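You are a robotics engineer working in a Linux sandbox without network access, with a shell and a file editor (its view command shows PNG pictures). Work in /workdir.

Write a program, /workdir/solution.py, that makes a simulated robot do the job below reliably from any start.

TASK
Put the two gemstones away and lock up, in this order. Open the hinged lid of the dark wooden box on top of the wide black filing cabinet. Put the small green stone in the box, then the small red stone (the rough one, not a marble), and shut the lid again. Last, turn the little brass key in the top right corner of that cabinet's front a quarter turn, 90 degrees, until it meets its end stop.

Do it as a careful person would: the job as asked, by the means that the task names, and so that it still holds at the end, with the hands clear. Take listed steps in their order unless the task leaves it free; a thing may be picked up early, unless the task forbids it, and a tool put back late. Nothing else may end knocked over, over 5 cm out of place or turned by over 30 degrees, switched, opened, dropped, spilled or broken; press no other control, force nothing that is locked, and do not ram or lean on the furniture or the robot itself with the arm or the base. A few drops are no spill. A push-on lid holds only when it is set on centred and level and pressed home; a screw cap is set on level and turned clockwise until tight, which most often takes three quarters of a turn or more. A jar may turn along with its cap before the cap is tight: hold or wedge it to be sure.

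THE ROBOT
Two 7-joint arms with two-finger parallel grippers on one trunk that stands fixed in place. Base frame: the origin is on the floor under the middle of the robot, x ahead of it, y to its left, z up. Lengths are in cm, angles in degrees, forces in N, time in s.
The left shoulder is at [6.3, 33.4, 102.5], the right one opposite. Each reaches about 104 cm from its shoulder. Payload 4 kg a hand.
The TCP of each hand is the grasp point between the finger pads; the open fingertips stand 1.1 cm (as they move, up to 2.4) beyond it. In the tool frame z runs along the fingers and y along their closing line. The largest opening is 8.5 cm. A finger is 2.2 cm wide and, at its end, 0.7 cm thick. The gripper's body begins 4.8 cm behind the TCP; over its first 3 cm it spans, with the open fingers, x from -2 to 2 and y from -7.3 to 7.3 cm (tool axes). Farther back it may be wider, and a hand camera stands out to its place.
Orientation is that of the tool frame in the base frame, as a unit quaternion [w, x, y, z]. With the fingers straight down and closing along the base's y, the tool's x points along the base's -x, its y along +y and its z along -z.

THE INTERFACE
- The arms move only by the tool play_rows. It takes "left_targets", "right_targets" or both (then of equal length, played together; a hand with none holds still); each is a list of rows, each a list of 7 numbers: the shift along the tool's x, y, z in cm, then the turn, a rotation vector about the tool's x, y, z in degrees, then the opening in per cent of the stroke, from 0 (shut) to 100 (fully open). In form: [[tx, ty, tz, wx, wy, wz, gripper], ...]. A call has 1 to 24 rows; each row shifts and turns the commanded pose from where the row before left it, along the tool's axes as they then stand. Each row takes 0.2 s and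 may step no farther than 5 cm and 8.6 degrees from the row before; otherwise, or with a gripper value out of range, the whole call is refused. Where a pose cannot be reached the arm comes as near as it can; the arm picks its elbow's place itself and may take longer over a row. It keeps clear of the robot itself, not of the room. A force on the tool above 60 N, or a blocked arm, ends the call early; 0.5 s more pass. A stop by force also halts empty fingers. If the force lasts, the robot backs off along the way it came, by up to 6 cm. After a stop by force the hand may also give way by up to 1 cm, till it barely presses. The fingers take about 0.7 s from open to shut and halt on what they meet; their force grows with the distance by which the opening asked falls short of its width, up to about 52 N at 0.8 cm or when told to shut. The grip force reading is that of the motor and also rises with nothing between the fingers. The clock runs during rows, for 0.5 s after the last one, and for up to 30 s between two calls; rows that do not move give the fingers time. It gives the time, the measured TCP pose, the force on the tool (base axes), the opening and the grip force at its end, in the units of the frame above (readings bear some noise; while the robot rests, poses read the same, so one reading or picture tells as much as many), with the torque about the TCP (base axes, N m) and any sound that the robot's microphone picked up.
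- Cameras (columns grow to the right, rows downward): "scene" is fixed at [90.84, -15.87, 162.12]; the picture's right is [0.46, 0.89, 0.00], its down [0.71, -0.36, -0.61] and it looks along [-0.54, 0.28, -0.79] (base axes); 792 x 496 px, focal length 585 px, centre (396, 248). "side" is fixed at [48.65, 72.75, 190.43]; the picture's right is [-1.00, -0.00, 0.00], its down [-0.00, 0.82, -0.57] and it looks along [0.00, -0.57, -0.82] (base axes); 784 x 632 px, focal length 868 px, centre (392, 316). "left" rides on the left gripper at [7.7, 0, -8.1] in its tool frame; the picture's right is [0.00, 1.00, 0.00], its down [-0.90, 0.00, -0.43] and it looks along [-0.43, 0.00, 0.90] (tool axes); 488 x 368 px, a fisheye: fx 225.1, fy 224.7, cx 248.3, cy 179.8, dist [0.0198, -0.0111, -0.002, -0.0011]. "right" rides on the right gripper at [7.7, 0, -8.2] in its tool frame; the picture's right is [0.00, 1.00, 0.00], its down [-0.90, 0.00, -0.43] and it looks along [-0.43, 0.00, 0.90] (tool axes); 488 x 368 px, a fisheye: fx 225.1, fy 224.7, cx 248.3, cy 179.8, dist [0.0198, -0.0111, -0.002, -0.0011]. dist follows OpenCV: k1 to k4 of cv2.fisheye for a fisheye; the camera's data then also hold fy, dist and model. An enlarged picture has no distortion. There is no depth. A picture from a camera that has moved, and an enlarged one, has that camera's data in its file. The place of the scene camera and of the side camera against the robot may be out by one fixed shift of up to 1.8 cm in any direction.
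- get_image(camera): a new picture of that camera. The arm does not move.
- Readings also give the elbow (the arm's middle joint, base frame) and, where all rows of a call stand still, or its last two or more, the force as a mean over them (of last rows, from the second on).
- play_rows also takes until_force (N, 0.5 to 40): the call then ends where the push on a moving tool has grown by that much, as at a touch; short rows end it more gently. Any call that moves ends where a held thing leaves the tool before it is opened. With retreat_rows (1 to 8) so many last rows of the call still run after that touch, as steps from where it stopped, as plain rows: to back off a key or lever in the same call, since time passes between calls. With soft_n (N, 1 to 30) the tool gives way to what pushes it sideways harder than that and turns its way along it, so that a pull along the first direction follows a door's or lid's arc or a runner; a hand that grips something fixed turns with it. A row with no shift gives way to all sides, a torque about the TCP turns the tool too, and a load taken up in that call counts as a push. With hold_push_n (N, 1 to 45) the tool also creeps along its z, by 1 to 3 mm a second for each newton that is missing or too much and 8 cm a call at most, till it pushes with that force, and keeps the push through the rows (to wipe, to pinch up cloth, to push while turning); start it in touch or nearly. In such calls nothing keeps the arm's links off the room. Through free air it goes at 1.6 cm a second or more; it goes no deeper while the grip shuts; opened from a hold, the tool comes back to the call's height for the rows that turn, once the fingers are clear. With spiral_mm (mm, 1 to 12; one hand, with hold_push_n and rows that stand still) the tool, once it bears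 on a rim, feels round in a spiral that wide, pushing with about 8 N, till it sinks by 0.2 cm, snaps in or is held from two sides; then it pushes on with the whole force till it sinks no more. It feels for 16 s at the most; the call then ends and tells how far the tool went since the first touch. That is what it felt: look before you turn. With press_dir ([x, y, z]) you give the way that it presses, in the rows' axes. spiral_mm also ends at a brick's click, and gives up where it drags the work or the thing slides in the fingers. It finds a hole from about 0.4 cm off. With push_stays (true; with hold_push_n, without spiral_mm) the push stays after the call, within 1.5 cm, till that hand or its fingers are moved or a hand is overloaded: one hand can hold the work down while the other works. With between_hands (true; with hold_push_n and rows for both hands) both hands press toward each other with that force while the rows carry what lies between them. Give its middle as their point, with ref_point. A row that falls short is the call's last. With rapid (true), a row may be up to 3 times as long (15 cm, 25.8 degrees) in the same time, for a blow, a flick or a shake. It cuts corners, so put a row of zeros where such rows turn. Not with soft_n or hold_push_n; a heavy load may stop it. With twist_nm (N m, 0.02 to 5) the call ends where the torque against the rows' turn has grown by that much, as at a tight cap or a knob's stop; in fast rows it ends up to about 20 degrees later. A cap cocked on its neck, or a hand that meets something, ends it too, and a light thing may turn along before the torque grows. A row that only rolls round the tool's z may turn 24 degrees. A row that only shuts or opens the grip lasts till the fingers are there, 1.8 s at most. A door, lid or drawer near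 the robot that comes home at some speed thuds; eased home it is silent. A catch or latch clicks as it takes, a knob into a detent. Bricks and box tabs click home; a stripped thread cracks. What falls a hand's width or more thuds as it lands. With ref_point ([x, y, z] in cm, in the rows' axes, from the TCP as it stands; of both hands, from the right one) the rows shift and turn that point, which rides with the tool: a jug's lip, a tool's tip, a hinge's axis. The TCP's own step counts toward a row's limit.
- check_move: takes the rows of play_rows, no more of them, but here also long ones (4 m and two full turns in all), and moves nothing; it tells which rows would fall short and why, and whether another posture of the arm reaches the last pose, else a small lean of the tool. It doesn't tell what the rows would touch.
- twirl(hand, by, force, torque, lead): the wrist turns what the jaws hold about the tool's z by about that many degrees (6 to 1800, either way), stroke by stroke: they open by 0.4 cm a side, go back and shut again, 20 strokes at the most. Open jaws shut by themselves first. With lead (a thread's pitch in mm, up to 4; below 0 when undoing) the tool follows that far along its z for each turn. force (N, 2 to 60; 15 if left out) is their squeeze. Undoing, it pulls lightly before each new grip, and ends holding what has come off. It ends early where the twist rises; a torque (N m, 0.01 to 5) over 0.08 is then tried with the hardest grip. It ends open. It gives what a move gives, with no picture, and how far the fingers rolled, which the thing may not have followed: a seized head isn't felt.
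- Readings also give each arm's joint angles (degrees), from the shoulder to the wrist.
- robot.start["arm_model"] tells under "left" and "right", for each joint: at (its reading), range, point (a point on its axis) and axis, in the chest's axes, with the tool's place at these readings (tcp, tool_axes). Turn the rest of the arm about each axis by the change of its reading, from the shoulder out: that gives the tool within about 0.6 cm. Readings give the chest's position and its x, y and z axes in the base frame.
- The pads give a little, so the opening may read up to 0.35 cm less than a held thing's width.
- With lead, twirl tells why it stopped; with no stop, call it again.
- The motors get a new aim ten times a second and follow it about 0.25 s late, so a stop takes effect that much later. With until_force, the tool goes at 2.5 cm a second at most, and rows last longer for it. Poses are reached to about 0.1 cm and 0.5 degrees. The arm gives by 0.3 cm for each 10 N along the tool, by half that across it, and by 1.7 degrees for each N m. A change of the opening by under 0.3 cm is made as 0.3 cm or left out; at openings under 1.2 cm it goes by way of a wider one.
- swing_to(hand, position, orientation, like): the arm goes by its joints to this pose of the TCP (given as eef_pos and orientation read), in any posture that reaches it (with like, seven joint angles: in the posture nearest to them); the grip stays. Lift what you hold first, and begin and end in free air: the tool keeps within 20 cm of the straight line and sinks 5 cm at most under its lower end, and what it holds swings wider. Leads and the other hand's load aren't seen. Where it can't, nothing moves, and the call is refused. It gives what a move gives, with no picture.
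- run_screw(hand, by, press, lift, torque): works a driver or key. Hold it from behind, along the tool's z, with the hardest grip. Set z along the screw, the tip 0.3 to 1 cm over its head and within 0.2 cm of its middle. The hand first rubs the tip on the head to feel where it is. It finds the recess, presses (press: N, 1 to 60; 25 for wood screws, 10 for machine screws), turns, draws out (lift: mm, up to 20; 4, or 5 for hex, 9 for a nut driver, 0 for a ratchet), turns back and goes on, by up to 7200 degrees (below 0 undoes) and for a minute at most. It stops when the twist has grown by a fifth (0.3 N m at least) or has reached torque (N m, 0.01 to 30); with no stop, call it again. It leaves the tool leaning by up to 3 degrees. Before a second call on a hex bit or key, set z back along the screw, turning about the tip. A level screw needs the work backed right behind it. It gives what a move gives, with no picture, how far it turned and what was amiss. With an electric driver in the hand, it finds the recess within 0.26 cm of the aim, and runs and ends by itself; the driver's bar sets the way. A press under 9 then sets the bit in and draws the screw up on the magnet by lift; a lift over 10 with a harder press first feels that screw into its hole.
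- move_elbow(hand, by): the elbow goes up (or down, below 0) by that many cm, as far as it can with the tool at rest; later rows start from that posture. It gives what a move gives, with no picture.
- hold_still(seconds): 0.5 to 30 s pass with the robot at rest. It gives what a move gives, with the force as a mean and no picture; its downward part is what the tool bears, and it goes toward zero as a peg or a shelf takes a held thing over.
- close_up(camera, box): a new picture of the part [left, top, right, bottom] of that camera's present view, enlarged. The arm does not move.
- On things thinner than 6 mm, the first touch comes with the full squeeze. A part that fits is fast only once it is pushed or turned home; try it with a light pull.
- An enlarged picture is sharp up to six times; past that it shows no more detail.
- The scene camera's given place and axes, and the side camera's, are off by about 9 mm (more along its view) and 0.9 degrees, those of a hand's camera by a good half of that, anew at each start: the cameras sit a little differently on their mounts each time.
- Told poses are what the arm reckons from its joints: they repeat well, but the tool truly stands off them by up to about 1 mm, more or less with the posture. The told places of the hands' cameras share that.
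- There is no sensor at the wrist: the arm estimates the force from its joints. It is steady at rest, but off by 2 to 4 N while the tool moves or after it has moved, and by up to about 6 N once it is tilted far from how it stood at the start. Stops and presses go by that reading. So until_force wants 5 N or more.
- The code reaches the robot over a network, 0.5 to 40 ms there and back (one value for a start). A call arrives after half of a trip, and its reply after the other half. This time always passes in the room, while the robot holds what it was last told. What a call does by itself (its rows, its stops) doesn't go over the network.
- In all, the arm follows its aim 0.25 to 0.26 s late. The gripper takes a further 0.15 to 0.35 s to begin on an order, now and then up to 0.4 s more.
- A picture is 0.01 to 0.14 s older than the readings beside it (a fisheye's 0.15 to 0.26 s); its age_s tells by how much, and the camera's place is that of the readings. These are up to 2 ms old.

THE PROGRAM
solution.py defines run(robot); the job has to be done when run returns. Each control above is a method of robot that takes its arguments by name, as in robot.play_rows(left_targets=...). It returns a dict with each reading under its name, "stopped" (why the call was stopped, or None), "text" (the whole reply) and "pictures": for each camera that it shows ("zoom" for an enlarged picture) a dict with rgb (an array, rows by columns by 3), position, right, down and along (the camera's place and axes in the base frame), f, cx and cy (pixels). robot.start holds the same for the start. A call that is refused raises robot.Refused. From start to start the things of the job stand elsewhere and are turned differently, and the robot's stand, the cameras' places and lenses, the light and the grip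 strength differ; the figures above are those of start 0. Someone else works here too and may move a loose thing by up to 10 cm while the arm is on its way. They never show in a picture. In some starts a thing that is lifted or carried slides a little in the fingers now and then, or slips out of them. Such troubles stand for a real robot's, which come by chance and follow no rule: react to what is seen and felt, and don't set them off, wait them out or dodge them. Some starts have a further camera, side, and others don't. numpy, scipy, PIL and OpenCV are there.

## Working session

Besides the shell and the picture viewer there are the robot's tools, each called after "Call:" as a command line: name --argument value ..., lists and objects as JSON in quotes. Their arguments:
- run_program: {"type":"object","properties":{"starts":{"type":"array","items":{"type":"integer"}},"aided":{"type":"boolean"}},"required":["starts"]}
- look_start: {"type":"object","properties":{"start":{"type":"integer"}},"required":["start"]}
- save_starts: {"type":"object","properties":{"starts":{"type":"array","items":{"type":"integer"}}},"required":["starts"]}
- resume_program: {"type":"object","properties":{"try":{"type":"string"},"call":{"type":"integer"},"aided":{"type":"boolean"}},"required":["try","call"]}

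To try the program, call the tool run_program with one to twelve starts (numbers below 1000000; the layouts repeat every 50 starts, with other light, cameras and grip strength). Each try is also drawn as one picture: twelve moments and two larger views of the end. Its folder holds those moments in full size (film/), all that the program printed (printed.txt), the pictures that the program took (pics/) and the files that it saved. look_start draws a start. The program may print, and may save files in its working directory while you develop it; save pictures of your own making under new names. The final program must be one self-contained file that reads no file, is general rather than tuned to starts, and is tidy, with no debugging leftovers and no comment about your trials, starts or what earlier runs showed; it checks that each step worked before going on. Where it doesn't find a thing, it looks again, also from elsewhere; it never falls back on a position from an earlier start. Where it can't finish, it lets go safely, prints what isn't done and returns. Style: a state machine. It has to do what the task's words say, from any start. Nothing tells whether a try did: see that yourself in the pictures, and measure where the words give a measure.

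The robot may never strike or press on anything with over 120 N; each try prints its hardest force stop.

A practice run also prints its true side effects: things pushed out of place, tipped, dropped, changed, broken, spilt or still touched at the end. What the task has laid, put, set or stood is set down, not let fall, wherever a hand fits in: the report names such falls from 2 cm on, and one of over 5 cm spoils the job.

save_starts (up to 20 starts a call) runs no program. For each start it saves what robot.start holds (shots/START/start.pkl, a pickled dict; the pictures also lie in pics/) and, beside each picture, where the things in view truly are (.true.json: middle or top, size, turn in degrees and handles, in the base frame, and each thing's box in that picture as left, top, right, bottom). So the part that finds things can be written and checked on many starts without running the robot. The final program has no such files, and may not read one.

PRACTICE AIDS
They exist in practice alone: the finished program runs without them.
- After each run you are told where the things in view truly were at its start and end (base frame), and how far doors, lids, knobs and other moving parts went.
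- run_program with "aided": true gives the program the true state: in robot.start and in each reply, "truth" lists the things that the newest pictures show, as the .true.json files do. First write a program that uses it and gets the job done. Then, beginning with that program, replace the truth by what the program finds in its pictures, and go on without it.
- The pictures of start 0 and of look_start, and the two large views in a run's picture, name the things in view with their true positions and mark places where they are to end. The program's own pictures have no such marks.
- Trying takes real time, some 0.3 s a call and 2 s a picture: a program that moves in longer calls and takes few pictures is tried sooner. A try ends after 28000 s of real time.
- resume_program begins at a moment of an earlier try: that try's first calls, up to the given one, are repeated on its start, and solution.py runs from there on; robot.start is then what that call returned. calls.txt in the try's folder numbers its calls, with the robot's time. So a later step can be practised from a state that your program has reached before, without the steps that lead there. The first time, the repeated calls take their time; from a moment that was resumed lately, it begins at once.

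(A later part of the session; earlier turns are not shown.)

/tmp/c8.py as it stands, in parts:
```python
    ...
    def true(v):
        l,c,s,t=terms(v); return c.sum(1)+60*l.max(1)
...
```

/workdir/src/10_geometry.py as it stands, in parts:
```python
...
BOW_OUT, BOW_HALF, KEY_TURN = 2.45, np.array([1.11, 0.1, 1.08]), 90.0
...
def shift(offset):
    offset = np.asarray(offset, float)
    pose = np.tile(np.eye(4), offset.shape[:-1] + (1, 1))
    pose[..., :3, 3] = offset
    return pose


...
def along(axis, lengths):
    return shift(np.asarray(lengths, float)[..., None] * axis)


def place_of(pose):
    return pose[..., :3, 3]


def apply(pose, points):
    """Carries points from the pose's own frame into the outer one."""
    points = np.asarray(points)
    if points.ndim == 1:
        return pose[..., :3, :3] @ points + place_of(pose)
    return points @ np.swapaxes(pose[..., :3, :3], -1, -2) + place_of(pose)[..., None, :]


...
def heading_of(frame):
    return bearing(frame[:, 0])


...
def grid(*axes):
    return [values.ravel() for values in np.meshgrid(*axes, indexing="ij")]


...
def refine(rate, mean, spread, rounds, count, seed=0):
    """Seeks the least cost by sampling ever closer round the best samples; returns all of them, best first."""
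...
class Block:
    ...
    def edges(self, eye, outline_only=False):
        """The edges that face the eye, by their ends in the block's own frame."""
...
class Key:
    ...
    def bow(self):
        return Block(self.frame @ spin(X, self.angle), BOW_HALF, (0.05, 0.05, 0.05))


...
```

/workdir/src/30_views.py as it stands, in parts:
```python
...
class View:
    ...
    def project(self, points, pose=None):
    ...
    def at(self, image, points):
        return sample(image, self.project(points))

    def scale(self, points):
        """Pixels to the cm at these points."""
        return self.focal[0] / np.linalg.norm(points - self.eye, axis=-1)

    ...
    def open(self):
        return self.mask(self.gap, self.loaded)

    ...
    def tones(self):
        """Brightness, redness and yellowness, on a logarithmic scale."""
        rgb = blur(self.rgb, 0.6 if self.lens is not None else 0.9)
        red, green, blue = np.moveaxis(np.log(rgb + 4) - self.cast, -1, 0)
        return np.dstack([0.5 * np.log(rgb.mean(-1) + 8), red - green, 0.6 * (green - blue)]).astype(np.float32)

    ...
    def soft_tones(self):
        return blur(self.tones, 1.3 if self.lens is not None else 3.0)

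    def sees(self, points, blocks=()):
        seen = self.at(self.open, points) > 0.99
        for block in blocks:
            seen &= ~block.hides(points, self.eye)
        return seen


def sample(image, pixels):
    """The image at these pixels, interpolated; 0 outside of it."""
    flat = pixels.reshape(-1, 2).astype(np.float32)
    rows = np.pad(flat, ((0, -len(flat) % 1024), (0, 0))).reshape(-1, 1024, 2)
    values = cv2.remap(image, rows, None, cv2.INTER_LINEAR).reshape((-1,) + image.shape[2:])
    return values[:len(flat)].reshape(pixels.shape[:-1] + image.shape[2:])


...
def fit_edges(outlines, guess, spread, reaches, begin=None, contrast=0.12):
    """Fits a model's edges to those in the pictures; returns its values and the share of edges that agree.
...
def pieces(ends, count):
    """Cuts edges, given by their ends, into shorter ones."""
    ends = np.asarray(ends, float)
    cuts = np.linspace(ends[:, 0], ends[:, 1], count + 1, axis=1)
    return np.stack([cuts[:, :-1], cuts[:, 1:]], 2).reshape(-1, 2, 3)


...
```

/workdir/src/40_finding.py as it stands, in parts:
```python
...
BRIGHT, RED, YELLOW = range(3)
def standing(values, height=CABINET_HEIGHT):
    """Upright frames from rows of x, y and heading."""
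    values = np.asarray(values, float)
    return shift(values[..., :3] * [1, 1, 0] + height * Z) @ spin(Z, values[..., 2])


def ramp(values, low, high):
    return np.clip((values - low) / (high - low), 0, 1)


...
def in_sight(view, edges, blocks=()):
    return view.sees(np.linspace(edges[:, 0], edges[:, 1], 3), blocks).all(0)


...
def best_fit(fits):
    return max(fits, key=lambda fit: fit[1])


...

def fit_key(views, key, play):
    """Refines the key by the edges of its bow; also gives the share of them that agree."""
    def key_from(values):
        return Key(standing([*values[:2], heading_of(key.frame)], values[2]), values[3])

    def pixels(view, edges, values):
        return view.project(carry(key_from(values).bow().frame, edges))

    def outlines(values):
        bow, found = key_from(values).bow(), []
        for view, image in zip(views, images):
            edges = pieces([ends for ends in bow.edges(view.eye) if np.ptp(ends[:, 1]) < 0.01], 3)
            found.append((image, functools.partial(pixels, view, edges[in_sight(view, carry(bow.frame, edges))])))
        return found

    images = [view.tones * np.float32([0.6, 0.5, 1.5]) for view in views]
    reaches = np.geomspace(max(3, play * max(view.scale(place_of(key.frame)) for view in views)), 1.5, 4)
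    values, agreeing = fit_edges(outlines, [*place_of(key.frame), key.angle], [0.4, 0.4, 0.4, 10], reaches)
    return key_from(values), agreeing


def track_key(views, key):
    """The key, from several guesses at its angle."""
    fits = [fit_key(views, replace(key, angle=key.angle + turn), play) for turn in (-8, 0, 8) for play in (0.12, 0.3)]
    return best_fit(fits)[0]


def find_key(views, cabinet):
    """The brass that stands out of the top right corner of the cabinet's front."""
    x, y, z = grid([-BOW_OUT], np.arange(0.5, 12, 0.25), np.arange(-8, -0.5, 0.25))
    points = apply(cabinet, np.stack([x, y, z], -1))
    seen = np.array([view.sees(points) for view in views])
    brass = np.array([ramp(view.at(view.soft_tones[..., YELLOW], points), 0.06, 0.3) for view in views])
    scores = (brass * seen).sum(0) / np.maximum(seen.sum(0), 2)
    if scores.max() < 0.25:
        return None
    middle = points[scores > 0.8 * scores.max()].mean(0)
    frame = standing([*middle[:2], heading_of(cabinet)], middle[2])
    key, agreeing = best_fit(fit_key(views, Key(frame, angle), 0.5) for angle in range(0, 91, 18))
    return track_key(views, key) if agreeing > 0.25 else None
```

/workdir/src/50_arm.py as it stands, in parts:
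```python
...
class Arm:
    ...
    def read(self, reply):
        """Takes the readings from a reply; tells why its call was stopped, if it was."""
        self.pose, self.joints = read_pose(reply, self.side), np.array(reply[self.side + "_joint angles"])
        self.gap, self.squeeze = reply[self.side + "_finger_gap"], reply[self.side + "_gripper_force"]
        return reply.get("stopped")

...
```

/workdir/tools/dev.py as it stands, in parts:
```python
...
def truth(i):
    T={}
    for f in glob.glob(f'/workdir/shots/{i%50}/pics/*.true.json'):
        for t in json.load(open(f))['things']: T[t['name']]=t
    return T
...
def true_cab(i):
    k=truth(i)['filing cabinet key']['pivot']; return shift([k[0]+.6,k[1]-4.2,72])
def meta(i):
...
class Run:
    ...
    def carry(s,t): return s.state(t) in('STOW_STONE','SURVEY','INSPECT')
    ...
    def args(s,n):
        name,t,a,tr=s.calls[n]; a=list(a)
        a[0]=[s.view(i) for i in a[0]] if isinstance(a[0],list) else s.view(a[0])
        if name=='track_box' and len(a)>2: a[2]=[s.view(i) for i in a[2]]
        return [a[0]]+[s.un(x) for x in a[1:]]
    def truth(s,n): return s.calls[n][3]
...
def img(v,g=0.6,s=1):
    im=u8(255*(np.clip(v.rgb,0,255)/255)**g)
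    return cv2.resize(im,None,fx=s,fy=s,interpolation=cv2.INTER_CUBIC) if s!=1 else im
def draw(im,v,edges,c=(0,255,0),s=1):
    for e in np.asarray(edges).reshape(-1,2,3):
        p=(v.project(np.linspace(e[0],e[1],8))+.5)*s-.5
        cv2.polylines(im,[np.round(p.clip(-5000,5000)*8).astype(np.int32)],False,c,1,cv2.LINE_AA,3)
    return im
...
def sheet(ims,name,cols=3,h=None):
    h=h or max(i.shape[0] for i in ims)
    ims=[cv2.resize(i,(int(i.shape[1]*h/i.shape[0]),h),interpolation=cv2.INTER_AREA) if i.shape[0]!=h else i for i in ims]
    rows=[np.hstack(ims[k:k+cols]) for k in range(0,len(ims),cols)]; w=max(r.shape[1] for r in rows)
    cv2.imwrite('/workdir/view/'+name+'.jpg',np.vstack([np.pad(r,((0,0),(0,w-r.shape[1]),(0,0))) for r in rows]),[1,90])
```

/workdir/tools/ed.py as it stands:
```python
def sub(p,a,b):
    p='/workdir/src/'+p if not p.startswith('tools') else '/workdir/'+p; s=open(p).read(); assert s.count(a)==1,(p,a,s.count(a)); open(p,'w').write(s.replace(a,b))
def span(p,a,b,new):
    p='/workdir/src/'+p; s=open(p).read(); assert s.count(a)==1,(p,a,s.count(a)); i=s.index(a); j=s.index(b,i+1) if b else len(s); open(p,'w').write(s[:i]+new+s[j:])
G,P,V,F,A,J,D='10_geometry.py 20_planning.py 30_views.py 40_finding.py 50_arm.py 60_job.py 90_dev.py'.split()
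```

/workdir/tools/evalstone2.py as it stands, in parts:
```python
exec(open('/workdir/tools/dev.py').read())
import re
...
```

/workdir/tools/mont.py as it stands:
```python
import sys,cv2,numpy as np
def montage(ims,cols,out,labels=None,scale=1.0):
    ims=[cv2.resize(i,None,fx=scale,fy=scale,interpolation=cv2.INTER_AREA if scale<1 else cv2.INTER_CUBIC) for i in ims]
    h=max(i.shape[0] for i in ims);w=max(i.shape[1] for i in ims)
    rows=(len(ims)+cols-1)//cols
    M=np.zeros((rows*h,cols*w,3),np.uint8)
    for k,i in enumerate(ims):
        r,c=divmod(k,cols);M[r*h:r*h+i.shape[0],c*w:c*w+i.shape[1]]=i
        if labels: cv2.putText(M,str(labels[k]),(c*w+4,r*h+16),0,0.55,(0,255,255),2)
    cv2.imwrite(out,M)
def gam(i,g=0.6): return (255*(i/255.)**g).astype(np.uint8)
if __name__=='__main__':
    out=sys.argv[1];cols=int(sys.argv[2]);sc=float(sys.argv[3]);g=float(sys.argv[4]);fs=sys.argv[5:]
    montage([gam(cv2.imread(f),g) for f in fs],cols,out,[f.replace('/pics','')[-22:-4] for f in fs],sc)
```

```bash
cd /workdir && export OMP_NUM_THREADS=1 OPENBLAS_NUM_THREADS=1; for d in runs/01[6-9]_start* runs/02[01]_start*; do [ -f $d/log.txt ] || continue; awk -v d=$d '/TURN_KEY/{f=1} f&&/track_key/{k=$0} f&&/plan_key/{p=$0} f&&/\.rows . 1 g0/{g=$0} f&&/\.rows . 24/{r=$0} END{if(k){gsub(/  */," ",k); gsub(/  */," ",p); sub(/.*err/,"",k); sub(/now [^ ]* [0-9.]*s/,"",k); sub(/.*gap2.5/,"",p); sub(/q\[.*/,"",p); t=g; sub(/.* T /,"",t); sub(/.* T /,"",r); print substr(d,6), k, p, t, "->", substr(r,1,45)}}' $d/log.txt; done; sed -n 20,80p tools/dev.py
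```

```text
016_start17 [0.17 0.01 0.07]  score [0.86]  ((80), (0.0), (0))  [-0.41, 0.46, -0.07] gap 0.25 45.4  -> [-1.28, -0.44, 0.4] gap 0.4 47.1 
016_start20 [-0.24 -0.12 -0.06]  score [0.5]  ((80), (0.0), (0))  [0.27, -0.12, -0.05] gap 0.26 38.8  -> [-0.66, -0.14, 0.73] gap 0.51 42.0 
016_start21 [ 0.14 -0. 0.07]  score [0.7]  ((40), (0.0), (0))  [-0.24, -0.08, -0.26] gap 0.24 39.8  -> [-1.23, 0.3, -0.3] gap 0.4 41.9 
016_start22 [ 0.14 -0.01 -0. ]  score [0.58]  ((55), (0.0), (0))  [-0.25, -0.05, 0.43] gap 0.25 37.9  -> [-0.73, -0.47, 0.6] gap 0.45 40.4 
016_start24 [ 0.53 -0.16 0.37]  score [0.43]  ((55), (0.0), (0))  [0.07, 0.57, 0.06] gap 0.24 54.2  -> [-0.81, -0.23, -0.22] gap 0.48 56.6 
016_start27 [ 0.09 -0.02 0.14]  score [0.69]  ((85), (0.0), (0))  [-0.24, -0.17, -0.08] gap 0.24 45.2  -> [-0.89, -0.56, -0.38] gap 0.44 46.8 
016_start29 [0.14 0.02 0.02]  score [0.68]  ((55), (0.0), (0))  [0.0, -0.18, 0.24] gap 0.25 46.0  -> [-1.45, -0.08, 0.96] gap 0.4 47.4 
016_start30 [ 0.13 0.02 -0.05]  score [0.67]  ((85), (0.0), (0))  [-0.08, 0.29, -0.14] gap 0.23 49.8  -> [-1.25, 0.09, 0.15] gap 0.36 51.4 
017_start31 [ 0.11 0.11 -0.03]  score [0.64]  ((85), (0.0), (0))  [-0.46, -0.04, 0.07] gap 0.23 39.9  -> [-0.09, -0.61, -0.48] gap 0.42 42.1 
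017_start33 [0.08 0.02 0.07]  score [0.58]  ((55), (0.0), (0))  [-0.29, 0.18, 0.01] gap 0.24 38.4  -> [-0.74, -0.51, 0.44] gap 0.32 39.1 
017_start34 [0.22 0.06 0.08]  score [0.62]  ((60), (0.0), (0))  [-0.13, -0.5, -0.11] gap 0.23 44.6  -> [-1.5, 0.07, -1.03] gap 0.44 46.8 
017_start36 [ 0.18 -0.01 -0.01]  score [0.65]  ((80), (0.0), (0))  [-0.21, -0.25, 0.05] gap 0.23 39.2  -> [-1.06, 0.02, 0.21] gap 0.39 41.3 
017_start37 [ 0.14 -0.08 -0.06]  score [0.47]  ((85), (0.0), (0))  [-0.54, 0.1, 0.29] gap 0.25 43.9  -> [-0.5, -0.16, 0.13] gap 0.43 46.4 
017_start38 [0.19 0.02 0.17]  score [0.74]  ((85), (0.0), (0))  [-0.25, 0.04, 0.04] gap 0.23 55.0  -> [-1.46, 0.18, 0.19] gap 0.41 56.3 
017_start39 [ 0.18 -0.1 -0.09]  score [0.73]  ((85), (0.0), (0))  [-0.16, -0.2, 0.07] gap 0.23 45.1  -> [-0.97, 0.11, -0.26] gap 0.37 46.6 
017_start56 [ 0.15 -0.19 0.13]  score [0.64]  ((75), (0.0), (0))  [-0.18, -0.67, 0.39] gap 0.23 46.5  -> [-0.65, -0.94, 0.94] gap 0.49 49.3 
019_start14 [ 0.17 -0.01 0.01]  score [0.83]  ((85), (0.0), (0))  [-0.18, 0.01, -0.01] gap 0.23 46.0  -> [-0.79, -0.42, -0.56] gap 0.41 48.0 
019_start24 [0.13 0.14 0.07]  score [0.54]  ((55), (0.0), (0))  [0.47, -0.1, 0.02] gap 0.24 54.0  -> [-0.84, -0.17, 0.04] gap 0.27 53.8 
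019_start34 [0.25 0.08 0.02]  score [0.6]  ((60), (0.0), (0))  [-0.08, -0.38, -0.02] gap 0.23 44.3  -> [-1.32, 0.18, -0.8] gap 0.32 45.2 stopped in 
019_start52 [ 0.12 -0.01 0.19]  score [0.61]  ((75), (0.0), (15))  [-0.12, -0.61, -0.24] gap 0.23 47.8  -> [0.28, -0.68, -0.21] gap 0.36 49.5 
019_start55 [0.13 0. 0.07]  score [0.75]  ((90), (0.0), (0))  [0.09, 0.02, 0.01] gap 0.24 52.3  -> [-0.86, 0.08, -0.33] gap 0.4 55.1 
019_start6 [ 0.16 -0.01 0.09]  score [0.79]  ((75), (0.0), (0))  [-0.11, -0.45, 0.01] gap 0.23 43.2  -> [-0.85, -0.28, 0.31] gap 0.44 45.5 
020_start22 [0.14 0.01 0.01]  score [0.54]  ((55), (0.0), (0))  [0.0, 0.1, 0.16] gap 0.25 38.5  -> [-0.82, -0.42, 1.1] gap 0.45 40.2 
020_start33 [0.1 0.02 0.08]  score [0.65]  ((55), (0.0), (0))  [0.08, 0.14, 0.12] gap 0.24 37.8  -> [-0.66, -0.62, 0.18] gap 0.35 38.9 
020_start84 [0.07 0.01 0.12]  score [0.64]  ((75), (180.0), (0))  [-0.37, 0.23, -0.04] gap 0.23 47.1  -> [-1.37, -0.27, 0.5] gap 0.36 48.3 
021_start53 [0.17 0.03 0.07]  score [0.55]  ((85), (0.0), (0))  [-0.06, 0.13, 0.38] gap 0.24 51.3  -> [-1.47, -0.16, 0.7] gap 0.48 53.6 
021_start57 [0.7 0.07 0.12]  score [0.47]  ((85), (0.0), (0))  [0.3, -0.27, 0.1] gap 0.6 48.0  -> [-0.61, -0.03, 0.99] gap 0.55 48.2 
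021_start58 [0.2 0.07 0.03]  score [0.6]  ((80), (0.0), (0))  [-0.32, 0.24, 0.08] gap 0.24 39.1  -> [-0.71, 0.27, 0.51] gap 0.41 41.2 
021_start59 [ 0.16 -0.02 -0.03]  score [0.65]  ((55), (0.0), (0))  [-0.26, -0.49, 0.31] gap 0.23 39.6  -> [-1.5, -0.47, 0.25] gap 0.46 42.3 
021_start60 [ 0.14 -0.16 0.14]  score [0.55]  ((40), (0.0), (0))  [0.36, -0.18, 0.37] gap 0.23 41.1  -> [-0.7, -0.51, 1.48] gap 0.49 43.5 
021_start61 [0.15 0.11 0.03]  score [0.67]  ((45), (0.0), (0))  [-0.09, 0.64, 0.57] gap 0.24 47.5  -> [-1.33, 0.2, -0.1] gap 0.36 49.1 
021_start62 [0.24 0.11 0.04]  score [0.66]  ((85), (0.0), (0))  [0.03, 0.15, -0.14] gap 0.24 46.7  -> [-1.14, 0.17, 0.21] gap 0.36 48.2 
021_start63 [ 0.19 0. -0.13]  score [0.79]  ((75), (0.0), (0))  [-0.34, -0.31, 0.27] gap 0.23 40.2  -> [-0.16, 0.24, 0.07] gap 0.41 41.6 
021_start64 [0.16 0.05 0.01]  score [0.71]  ((85), (0.0), (0))  [-0.22, -0.4, 0.18] gap 0.25 40.7  -> [-0.7, -0.29, 0.32] gap 0.39 43.1 
021_start65 [ 0.26 0.16 -0.02]  score [0.53]  ((50), (0.0), (0))  [-0.21, -0.25, 0.12] gap 0.24 54.0  -> [-1.79, 0.29, -0.38] gap 0.28 54.4 stopped in
SETS=(0,52,103,64,118,69,78,132)
def u8(a,lo=0,hi=255):
    a=np.clip((a-lo)/(hi-lo)*255,0,255).astype(np.uint8)
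    return a[...,::-1].copy() if a.ndim==3 else cv2.cvtColor(a,cv2.COLOR_GRAY2BGR)
class Run:
    def __init__(s,d):
        s.raw,s.calls=pickle.load(open(f'/workdir/runs/{d}/views.pkl','rb')); s.cache={}; s.states=[(float(l.split()[0]),l.split()[2]) for l in open(f'/workdir/runs/{d}/log.txt') if len(l.split())==3 and l.split()[2].isupper()]
    def state(s,t): return [n for u,n in s.states if u<t][-1]
    def carry(s,t): return s.state(t) in('STOW_STONE','SURVEY','INSPECT')
    def view(s,i):
        if i not in s.cache:
            p,a,k,t=s.raw[i]; k=dict(k,loaded=True) if len(a)==4 and 1.9<a[2]<3.15 and s.carry(t) else k; p=dict(p); p['rgb']=cv2.imdecode(p['rgb'],1) if p['rgb'].ndim<3 else p['rgb']
            v=View(p,*a,**k); v.t=t; v.idx=i; s.cache[i]=v
        return s.cache[i]
    def un(s,x):
        if isinstance(x,tuple) and len(x)==2 and isinstance(x[1],dict) and isinstance(x[0],str): return globals()[x[0]](**({'firm':2.9} if x[0]=='Stone' else {})|{k:s.un(v) for k,v in x[1].items()})
        if isinstance(x,dict): return {k:s.un(v) for k,v in x.items()}
        if isinstance(x,list): return [s.un(v) for v in x]
        return x
    def args(s,n):
        name,t,a,tr=s.calls[n]; a=list(a)
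        a[0]=[s.view(i) for i in a[0]] if isinstance(a[0],list) else s.view(a[0])
        if name=='track_box' and len(a)>2: a[2]=[s.view(i) for i in a[2]]
        return [a[0]]+[s.un(x) for x in a[1:]]
    def truth(s,n): return s.calls[n][3]
    def tbox(s,n):
        T=s.truth(n); b=T['keepsake box']; l=T.get('keepsake box lid')
        return Box(shift([*b['centre'][:2],72])@spin(Z,b['yaw']-90.),float(l['now']) if l else 0.)
def img(v,g=0.6,s=1):
    im=u8(255*(np.clip(v.rgb,0,255)/255)**g)
    return cv2.resize(im,None,fx=s,fy=s,interpolation=cv2.INTER_CUBIC) if s!=1 else im
def draw(im,v,edges,c=(0,255,0),s=1):
    for e in np.asarray(edges).reshape(-1,2,3):
        p=(v.project(np.linspace(e[0],e[1],8))+.5)*s-.5
        cv2.polylines(im,[np.round(p.clip(-5000,5000)*8).astype(np.int32)],False,c,1,cv2.LINE_AA,3)
    return im
def drawbox(im,v,b,c=(0,255,0),s=1):
    for bl in (b.body(),b.lid(),b.tab()): draw(im,v,carry(bl.frame,bl.edges(v.eye)),c,s)
    return im
def sheet(ims,name,cols=3,h=None):
    h=h or max(i.shape[0] for i in ims)
    ims=[cv2.resize(i,(int(i.shape[1]*h/i.shape[0]),h),interpolation=cv2.INTER_AREA) if i.shape[0]!=h else i for i in ims]
    rows=[np.hstack(ims[k:k+cols]) for k in range(0,len(ims),cols)]; w=max(r.shape[1] for r in rows)
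    cv2.imwrite('/workdir/view/'+name+'.jpg',np.vstack([np.pad(r,((0,0),(0,w-r.shape[1]),(0,0))) for r in rows]),[1,90])
```

```bash
cd /workdir && export OMP_NUM_THREADS=1 OPENBLAS_NUM_THREADS=1; cat > tools/keyview.py <<'EOF'
exec(open('/workdir/tools/dev.py').read())
ims=[]
for d in sys.argv[1:]:
    R=Run(d); n=[i for i,c in enumerate(R.calls) if c[0]=='track_key'][0]; views,key=R.args(n)
    k=R.truth(n)['filing cabinet key']; est=track_key(views,key); true=Key(standing([k['handles'][0][0]+.14,k['handles'][0][1],0],k['handles'][0][2]),1.)
    print(d,place_of(est.frame)-k['handles'][0],est.angle,'fit from truth',place_of(fit_key(views,true,.12)[0].frame)-k['handles'][0],fit_key(views,true,.12)[1],'cab',place_of(R.args(n-1)[1])-[k['pivot'][0]+.6,k['pivot'][1]-4.2,72])
    for v in views:
        im=img(v,.6,2); c=((v.project(place_of(true.frame))+.5)*2).astype(int); r=int(v.scale(place_of(true.frame))*2*3)
        for kk,col in ((est,(0,0,255)),(true,(0,255,0))):
            b=kk.bow(); draw(im,v,carry(b.frame,b.edges(v.eye)),col,2)
        im=np.pad(im,((r,r),(r,r),(0,0)))[c[1]:c[1]+2*r,c[0]:c[0]+2*r]; ims.append(cv2.resize(im,(420,420)))
sheet(ims,'key',3)
EOF
python3 tools/keyview.py 021_start57 016_start24 016_start20
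```

```text
021_start57 [0.7  0.07 0.12] 1.2200935392297576 fit from truth [0.16 0.06 0.13] 0.6646116971969604 cab [0.47 0.4  0.  ]
016_start24 [ 0.53 -0.16  0.37] 4.523946735789419 fit from truth [ 0.05 -0.02  0.11] 0.46480217576026917 cab [0.39 0.34 0.  ]
016_start20 [-0.24 -0.12 -0.06] 4.969349439831797 fit from truth [ 0.2  -0.02 -0.06] 0.4555986523628235 cab [-0.43 -0.28  0.  ]
```

View /workdir/view/key.jpg

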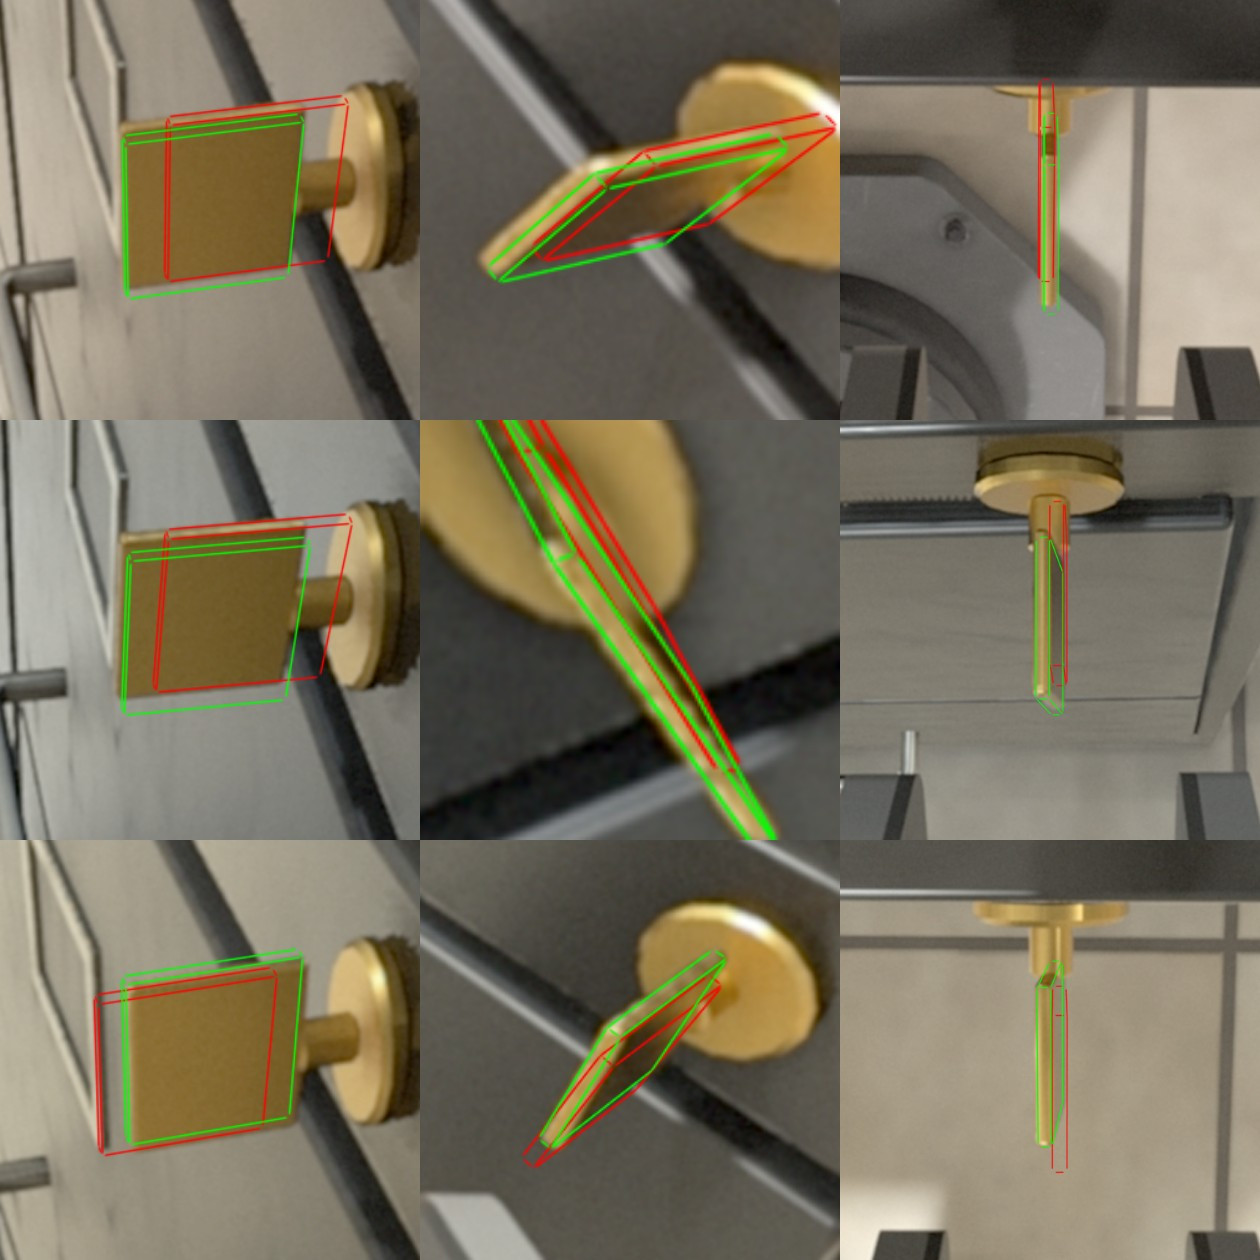

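```bash
cd /workdir && export OMP_NUM_THREADS=1 OPENBLAS_NUM_THREADS=1; cat > tools/evalkey.py <<'EOF'
exec(open('/workdir/tools/dev.py').read())
for kv in os.environ.get('SET','').split(): exec(kv)
def test(d):
    R=Run(d); out=[]; t=time.process_time()
    ns=[i for i,c in enumerate(R.calls) if c[0] in('find_key','track_key')][:3]
    if len(ns)<3: return d,None
    key=None
    for n in ns:
        a=R.args(n); k=R.truth(n)['filing cabinet key']
        key=find_key(*a) if R.calls[n][0]=='find_key' else track_key(a[0],key)
        if key is None: return d,'none'
        out+=[*(place_of(key.frame)-k['handles'][0]-[.14,0,.05]),key.angle-k['now']]
    return d,np.array(out+[time.process_time()-t])
if __name__=='__main__':
    import multiprocessing as mp
    ds=[os.path.basename(os.path.dirname(p)) for r in sys.argv[1:] for p in sorted(glob.glob(f'/workdir/runs/{r}_start*/views.pkl'))]
    E=[]
    for d,e in mp.Pool(2).imap(test,ds):
        if e is None: continue
        if isinstance(e,str): print(d,e); continue
        E.append(e)
        if abs(e[4:7]).max()>.2 or abs(e[7])>3.5 or abs(e[11])>4: print(d,e[4:8],e[8:12])
    E=np.array(E); print(len(E),'mean',E.mean(0),'\nstd',E.std(0),'\nmax',abs(E).max(0))
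EOF
time python3 tools/evalkey.py 013 014 015 016 017 019 020 021
```

```text
013_start32 [ 0.09  0.08 -0.11 -0.99] [ 0.05 -0.05  0.03  9.67]
013_start35 [ 0.01  0.06 -0.09  0.88] [-0.1  -0.04  0.16 10.02]
013_start55 [-0.    0.07 -0.02  0.78] [-0.05  0.01  0.11  6.07]
013_start76 [-0.09  0.03  0.04 -0.44] [-0.05  0.06  0.1   6.5 ]
014_start4 [-0.02  0.04  0.08  2.02] [-0.05  0.09 -0.01  5.7 ]
014_start7 [ 0.07 -0.    0.01  1.28] [ 0.02 -0.01  0.09  7.6 ]
015_start1 [ 0.02  0.06 -0.04  0.82] [-0.06  0.11  0.05  7.01]
015_start16 [0.   0.22 0.   0.91] [0.   0.04 0.01 1.67]
015_start52 [-0.02 -0.    0.14  0.64] [-0.07  0.01  0.1   8.13]
015_start53 [-0.03  0.    0.12 -0.29] [-0.05  0.05  0.13  7.58]
016_start20 [-0.38 -0.12 -0.11  4.97] [ 0.04 -0.04 -0.08  1.22]
016_start24 [ 0.39 -0.16  0.32  4.52] [0.06 0.09 0.03 3.78]
016_start29 [-0.    0.02 -0.03  0.27] [-0.02  0.01  0.07  4.96]
016_start30 [-0.01  0.02 -0.1   0.09] [-0.1   0.01  0.07  7.92]
017_start56 [ 0.01 -0.19  0.08  2.92] [0.04 0.04 0.05 9.47]
019_start6 [ 0.02 -0.01  0.04  2.33] [0.02 0.13 0.13 9.78]
021_start53 [0.03 0.03 0.02 3.75] [0.02 0.03 0.08 9.8 ]
021_start57 [0.56 0.07 0.07 1.22] [-0.01  0.    0.22  5.25]
021_start59 [ 0.02 -0.02 -0.08  1.05] [-0.04  0.   -0.03  4.99]
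021_start64 [ 0.02  0.05 -0.04  0.7 ] [-0.04 -0.    0.09  5.89]
50 mean [ 0.03  0.01  0.    0.77  0.03  0.02 -0.    0.91  0.    0.01  0.01  3.12  2.29] 
std [0.14 0.1  0.09 1.83 0.12 0.08 0.09 1.44 0.06 0.08 0.09 3.52 0.1 ] 
max [ 0.58  0.27  0.31  7.01  0.56  0.22  0.32  4.97  0.21  0.2   0.22 10.02  2.52]
real	0m59.462s
user	1m53.768s
sys	0m2.235s
```

```bash
cd /workdir && export OMP_NUM_THREADS=1 OPENBLAS_NUM_THREADS=1; python3 - <<'EOF'
exec(open('/workdir/tools/ed.py').read())
span(F,'def fit_key(','def find_key(','''KS,KR=0.1,1.5
def fit_key(views, key, play):
    """Refines the key by the edges of its bow; also gives the share of them that agree. Each camera may stand
    a little off its told place."""
    def key_from(values):
        return Key(standing([*values[:2], heading_of(key.frame)], values[2]), values[3])

    def pixels(k, edges, values):
        slipped = views[k].pose @ shift([*values[4 + 2 * k:6 + 2 * k], 0])
        return views[k].project(carry(key_from(values).bow().frame, edges), slipped)

    def outlines(values):
        bow, found = key_from(values).bow(), []
        for k, view in enumerate(views):
            edges = pieces([ends for ends in bow.edges(view.eye) if np.ptp(ends[:, 1]) < 0.01], 3)
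            found.append((images[k], functools.partial(pixels, k, edges[in_sight(view, carry(bow.frame, edges))])))
        return found

    images = [view.tones * np.float32([0.6, 0.5, 1.5]) for view in views]
    reaches = np.geomspace(max(3, play * max(view.scale(place_of(key.frame)) for view in views)), KR, 4)
    values, agreeing = fit_edges(outlines, np.pad([*place_of(key.frame), key.angle], (0, 2 * len(views))),
                                 [0.4, 0.4, 0.4, 10] + [KS] * 2 * len(views), reaches)
    return key_from(values), agreeing


def track_key(views, key):
    """The key, from several guesses at how far it stands out, and then at its angle."""
    key = best_fit(fit_key(views, replace(key, frame=key.frame @ along(X, depth)), 0.3)
                   for depth in np.linspace(-0.8, 0.8, 5))[0]
    return best_fit(fit_key(views, replace(key, angle=key.angle + turn), play)
                    for turn in (-8, -4, 0, 4, 8) for play in (0.12, 0.3))[0]


''')
EOF
for s in 0.1 0.04; do echo KS=$s; SET="KS=$s" python3 tools/evalkey.py 013 014 015 016 017 019 020 021; done
```

```text
KS=0.1
013_start32 [ 0.1  -0.   -0.11  0.05] [-0.03 -0.08  0.13  6.08]
013_start35 [ 0.08  0.03 -0.01  0.92] [-0.46 -0.05  0.17  5.86]
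013_start76 [-0.03  0.06 -0.03 -0.43] [-0.41  0.05  0.12  7.06]
014_start7 [ 0.03 -0.03  0.07  1.59] [ 0.02 -0.05  0.14 13.28]
015_start14 [ 0.05 -0.02  0.02  0.66] [-0.06 -0.05  0.1   9.54]
016_start17 [0.03 0.01 0.04 0.87] [0.03 0.01 0.1  5.8 ]
016_start20 [-0.33 -0.03 -0.09  5.48] [-0.05 -0.1  -0.11 -2.77]
016_start22 [ 0.07  0.02 -0.13  0.96] [-0.02 -0.05  0.08  4.14]
016_start24 [ 0.01 -0.    0.14 -0.33] [ 0.18 -0.01  0.02 10.65]
016_start30 [ 0.03  0.03 -0.04  0.04] [-0.2   0.01  0.08  8.63]
017_start56 [ 0.04 -0.03  0.09  3.11] [-0.04 -0.03  0.07  9.46]
019_start14 [ 0.04 -0.03 -0.    0.68] [-0.04 -0.09 -0.03  4.61]
019_start52 [0.06 0.05 0.08 0.54] [-0.08  0.05  0.13  7.06]
019_start6 [-0.04 -0.03  0.07  2.2 ] [-0.12  0.11  0.12  9.86]
020_start22 [ 0.13  0.02 -0.06  1.09] [  0.66  -0.18  -0.53 -34.65]
021_start53 [ 0.09 -0.01  0.15  2.35] [-0.07  0.05  0.07  9.43]
021_start57 [0.04 0.06 0.09 1.65] [-0.06 -0.03  0.24  5.22]
021_start59 [ 0.08 -0.   -0.07  0.69] [-0.06  0.   -0.03  5.33]
021_start62 [-0.01 -0.    0.04  0.62] [-0.13  0.1   0.01  4.85]
50 mean [ 0.05  0.03 -0.    0.72  0.04  0.02  0.    0.98 -0.03 -0.02  0.02  2.65  8.25] 
std [0.06 0.1  0.09 1.2  0.08 0.06 0.09 1.25 0.16 0.09 0.12 6.44 0.47] 
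max [ 0.15  0.28  0.26  3.64  0.33  0.19  0.2   5.48  0.66  0.24  0.53 34.65  9.28]
KS=0.04
013_start35 [ 0.03  0.02 -0.04  0.99] [-0.06 -0.04  0.07  5.27]
013_start55 [-0.02  0.07 -0.03  0.97] [-0.07 -0.02  0.11  6.46]
014_start7 [ 0.06 -0.01  0.03  1.49] [ 0.   -0.02  0.13  8.79]
015_start14 [ 0.05 -0.   -0.05  0.53] [ 0.   -0.02  0.02  5.35]
015_start16 [-0.02  0.17  0.03  0.26] [ 0.04  0.11 -0.01  6.73]
015_start53 [-0.01 -0.01  0.13 -0.24] [-0.05  0.02  0.08  7.82]
016_start20 [-0.36 -0.12 -0.09  5.21] [ 0.04 -0.08 -0.14  1.32]
016_start30 [ 0.01  0.03 -0.06  0.21] [-0.15  0.02  0.05  8.45]
017_start31 [-0.28  0.12 -0.08  1.09] [-0.05  0.04 -0.06 -1.92]
017_start37 [ 0.02 -0.07 -0.2   5.92] [-0.53 -0.25  0.25 12.08]
019_start14 [ 0.05 -0.02 -0.02  0.54] [-0.06 -0.03  0.03  6.81]
019_start24 [-0.01  0.07  0.12  2.57] [ 0.06  0.1  -0.04  4.45]
019_start34 [0.09 0.04 0.02 4.03] [ 0.1  -0.04 -0.06  3.66]
019_start52 [0.03 0.02 0.1  0.74] [-0.08  0.04  0.13  7.58]
021_start53 [0.02 0.03 0.06 2.06] [ 0.    0.04  0.13 12.85]
021_start57 [0.03 0.06 0.09 1.68] [-0.01  0.04  0.13  9.71]
021_start64 [ 0.03  0.05 -0.02  0.88] [-0.06 -0.01  0.12  7.07]
021_start65 [ 0.13  0.2  -0.11  0.63] [ 0.19  0.2  -0.13  0.58]
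50 mean [ 0.    0.02  0.    1.13  0.01  0.03 -0.    1.1  -0.02  0.01  0.    2.71  7.81] 
std [0.09 0.1  0.09 1.5  0.08 0.07 0.08 1.37 0.12 0.08 0.09 3.63 0.42] 
max [ 0.36  0.27  0.22  5.23  0.36  0.2   0.2   5.92  0.53  0.25  0.25 12.85  8.74]
```

```bash
cd /workdir && export OMP_NUM_THREADS=1 OPENBLAS_NUM_THREADS=1; cat > tools/keyview2.py <<'EOF'
exec(open('/workdir/tools/dev.py').read())
for kv in os.environ.get('SET','').split(): exec(kv)
ims=[]
for d in sys.argv[1:]:
    R=Run(d); n=[i for i,c in enumerate(R.calls) if c[0]=='find_key'][-1]; views,cab=R.args(n)
    k=R.truth(n)['filing cabinet key']; est=find_key(views,cab); true=Key(standing([k['handles'][0][0]+.14,k['handles'][0][1],0],k['handles'][0][2]+.05),90.)
    print(d,place_of(est.frame)-k['handles'][0],est.angle)
    for v in views:
        im=img(v,.6,2); c=((v.project(place_of(true.frame))+.5)*2).astype(int); r=int(v.scale(place_of(true.frame))*2*2.4)
        for kk,col in ((est,(0,0,255)),):
            b=kk.bow(); draw(im,v,carry(b.frame,b.edges(v.eye)),col,2)
        im=np.pad(im,((r,r),(r,r),(0,0)))[c[1]:c[1]+2*r,c[0]:c[0]+2*r]; ims.append(cv2.resize(im,(400,400)))
sheet(ims,'key',3)
EOF
SET="KS=0.001" python3 tools/keyview2.py 021_start53 019_start6 017_start56
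```

```text
021_start53 [0.16 0.03 0.13] 99.82195716569818
019_start6 [-0.23  0.12  0.17] 99.68693391515679
017_start56 [0.18 0.04 0.1 ] 99.46983168620567
```

View /workdir/view/key.jpg

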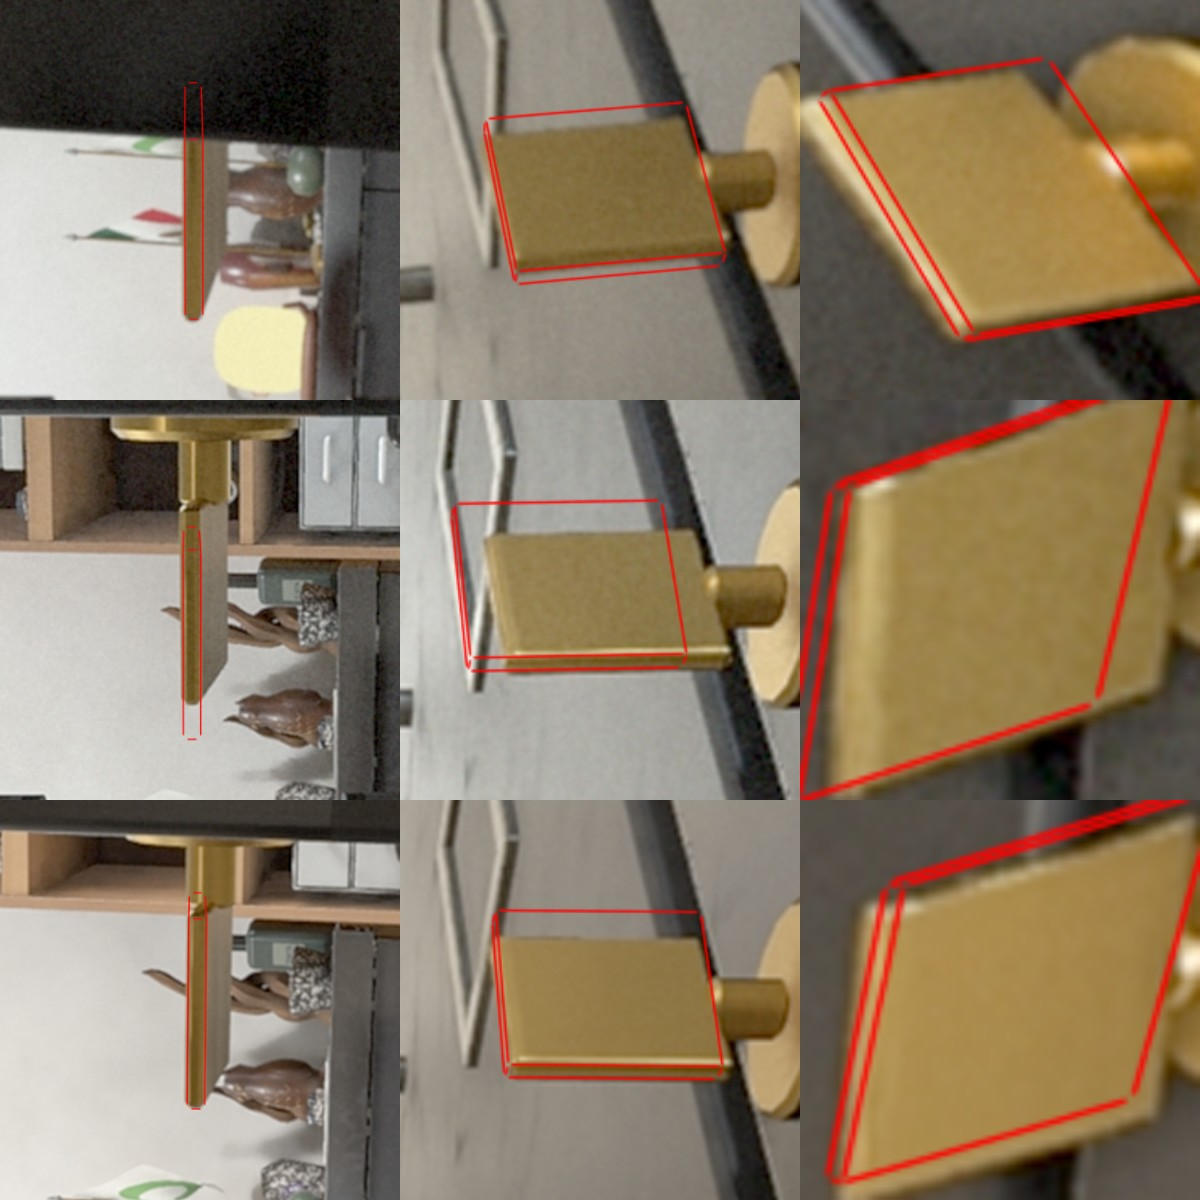

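```bash
cd /workdir && export OMP_NUM_THREADS=1 OPENBLAS_NUM_THREADS=1; cp src/40_finding.py /tmp/40_slipkey.py; python3 - <<'EOF'
exec(open('/workdir/tools/ed.py').read())
span(F,'KS,KR=0.1,1.5',None,'''KLO,KHI,KS,KTH=0.04,0.2,0.1,0.12
def brassiness(view):
    return ramp(view.tones[..., YELLOW], KLO, KHI)


def fit_key(views, key, play):
    """Fits the outline of the key's bow to the brass in the pictures; also gives the share of it that is brass."""
    ring = np.array([[1, 1, 1], [1, -1, 1], [-1, -1, 1], [-1, 1, 1], [1, 1, 1.0]])
    ring = np.concatenate([np.linspace(a, b, 8, endpoint=False) for a, b in zip(ring, ring[1:])] + [ring[:1]])
    faces = np.array([np.roll(side * ring, axis, 1) for axis in range(3) for side in (1, -1)]) * [BOW_HALF[0],KTH,BOW_HALF[2]]
    sums = [np.cumsum((2 * brassiness(view) - 1) * view.open, 1) for view in views]

    def key_from(values):
        return Key(shift(values[..., :3]) @ key.frame, key.angle + values[..., 3])

    def rate(values):
        points, gain = carry(key_from(values).bow().frame, faces), 0
        for k,(view, summed) in enumerate(zip(views, sums)):
            scale=view.scale(place_of(key.frame))
            pixels = view.project(points) + scale*values[:,None,None,4+2*k:6+2*k]
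            pixels = pixels.clip(0, np.array(summed.shape[::-1]) - 1)
            middles, steps = (pixels[..., 1:, :] + pixels[..., :-1, :]) / 2, np.diff(pixels[..., 1])
            sides = np.sign((middles[..., 0] * steps).sum(-1, keepdims=True))
            gain = gain + (sides * steps * sample(summed, middles - [0.5, 0])).sum((-1, -2)) / 2 / scale ** 2
        return 0.02*((values[:,4:]/KS)**2).sum(1)-gain

    values, costs = refine(rate, np.zeros(4+2*len(views)), play * np.array([1, 1, 1, 40]+[KS]*2*len(views)), rounds=20, count=200)
    return key_from(values[0]), -costs[0]/len(views)


def track_key(views, key):
    return fit_key(views, key, 0.3)[0]


def find_key(views, cabinet):
    """The brass that stands out of the top right corner of the cabinet's front."""
    x, y, z = grid([-BOW_OUT], np.arange(0.5, 12, 0.25), np.arange(-8, -0.5, 0.25))
    points = apply(cabinet, np.stack([x, y, z], -1))
    seen = np.array([view.sees(points) for view in views])
    brass = np.array([ramp(view.at(view.soft_tones[..., YELLOW], points), 0.06, 0.3) for view in views])
    scores = (brass * seen).sum(0) / np.maximum(seen.sum(0), 2)
    if scores.max() < 0.25:
        return None
    middle = points[scores > 0.8 * scores.max()].mean(0)
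    frame = standing([*middle[:2], heading_of(cabinet)], middle[2])
    key, agreeing = best_fit(fit_key(views, Key(frame, angle), 0.4) for angle in (0., 45., 90.))
    return key if agreeing > 0.25 else None
''')
EOF
for s in "KS=0.1" "KS=0.001"; do echo $s; SET="$s" python3 tools/evalkey.py 013 014 015 016 017 019 020 021 | tail -22; done
```

```text
KS=0.1
017_start39 [  1.5   -0.46   0.15 148.07] [ 0.   -0.19 -0.02  0.85]
017_start56 [ 1.83  0.02  0.35 91.59] [ 1.21 -0.13  0.06  3.42]
019_start14 [  1.42  -0.46   0.51 110.25] [-0.02 -0.08  0.03  2.37]
019_start24 [ 0.08 -0.02  0.29  2.02] [0.08 0.05 0.02 2.07]
019_start34 [ 1.86  0.1   0.53 90.54] [ 1.74  0.09  0.01 -4.88]
019_start52 [  1.42  -0.1    0.44 112.03] [-0.01  0.09  0.04 -0.57]
019_start55 [  0.85   0.     0.18 179.55] [  -0.1    -0.      0.13 -177.57]
019_start6 [ 1.73  0.06  0.39 97.05] [1.62 0.03 0.07 1.57]
020_start84 [ 1.63  0.06  0.35 94.2 ] [ 1.15  0.07  0.18 -2.2 ]
021_start53 [  1.47  -0.28   0.4  107.62] [-0.01 -0.04  0.16  0.21]
021_start57 [  0.93   0.07   0.28 176.97] [-0.03 -0.08  0.25 -1.39]
021_start58 [  1.42  -0.14   0.34 113.27] [ 0.17 -0.05  0.04  0.97]
021_start59 [  1.7   -0.07   0.18 111.67] [ 0.2  -0.03 -0.05 -0.08]
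021_start60 [  1.84  -0.08   0.31 107.74] [ 0.22 -0.22  0.23 -2.84]
021_start61 [ 1.76  0.09  0.19 95.85] [-0.07  0.01  0.06 -2.14]
021_start62 [ 1.67  0.01  0.54 86.17] [0.05 0.11 0.19 3.21]
021_start63 [  1.16  -0.56   0.62 134.38] [ 0.07 -0.16  0.02  1.86]
021_start64 [  1.55  -0.22   0.33 111.17] [-0.1  -0.13  0.2   0.22]
021_start65 [ 1.93  0.09  0.49 92.57] [ 1.52  0.07  0.17 -4.84]
50 mean [  1.16  -0.15   0.41  81.32   1.21  -0.08   0.29  92.81   0.18  -0.     0.07 -21.29   0.96] 
std [ 0.62  0.16  0.17 46.01  0.61  0.16  0.17 57.53  0.45  0.08  0.08 58.38  0.03] 
max [  1.87   0.51   0.83 119.28   1.93   0.56   0.62 179.55   1.74   0.22   0.25 180.84   1.01]
KS=0.001
017_start37 [  1.48  -0.32   0.27 105.35] [ 0.   -0.14 -0.03  1.  ]
017_start39 [  1.5   -0.14   0.06 100.  ] [ 0.2  -0.08 -0.13 -0.05]
017_start56 [  1.81  -0.23   0.31 101.83] [ 1.41 -0.16 -0.07  6.64]
019_start14 [ 1.56 -0.27  0.46 98.18] [ 0.04 -0.03 -0.05  3.12]
019_start34 [ 2.05  0.12  0.34 89.81] [ 0.13  0.05 -0.01  0.52]
019_start52 [  1.49  -0.1    0.45 101.66] [-0.01  0.03  0.06 -0.92]
019_start55 [  1.55  -0.25   0.34 110.72] [-0.02  0.01  0.08  2.6 ]
019_start6 [ 1.75  0.09  0.41 95.76] [1.4  0.09 0.05 2.56]
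020_start84 [ 1.71  0.09  0.28 94.43] [ 1.36  0.05 -0.02 -2.48]
021_start53 [  1.72  -0.09   0.24 106.32] [0.02 0.06 0.07 0.71]
021_start57 [  1.39  -0.18   0.41 123.57] [0.08 0.03 0.13 1.59]
021_start58 [ 1.43 -0.04  0.23 98.02] [ 0.29 -0.02 -0.05  2.99]
021_start59 [ 1.78 -0.09  0.11 98.11] [-0.03  0.   -0.08  0.41]
021_start60 [  1.71  -0.1    0.27 103.77] [ 0.14 -0.03 -0.04  0.1 ]
021_start61 [ 1.82  0.09  0.16 95.02] [ 0.    0.06 -0.02 -0.37]
021_start62 [ 1.89  0.04  0.38 86.31] [ 0.11  0.06  0.02 -0.83]
021_start63 [  1.78  -0.12   0.13 101.74] [ 0.07 -0.03 -0.13  0.63]
021_start64 [  1.63  -0.12   0.26 104.46] [0.07 0.01 0.06 1.84]
021_start65 [ 2.09  0.12  0.35 92.99] [ 1.89  0.08  0.01 13.95]
50 mean [ 1.25 -0.05  0.24 75.08  1.25 -0.04  0.22 78.07  0.25  0.01  0.   -5.7   1.  ] 
std [ 0.73  0.13  0.17 42.48  0.72  0.11  0.16 45.49  0.5   0.06  0.07 31.79  0.03] 
max [  2.11   0.44   0.66 121.25   2.09   0.32   0.49 156.28   1.89   0.16   0.19 161.81   1.05]
```

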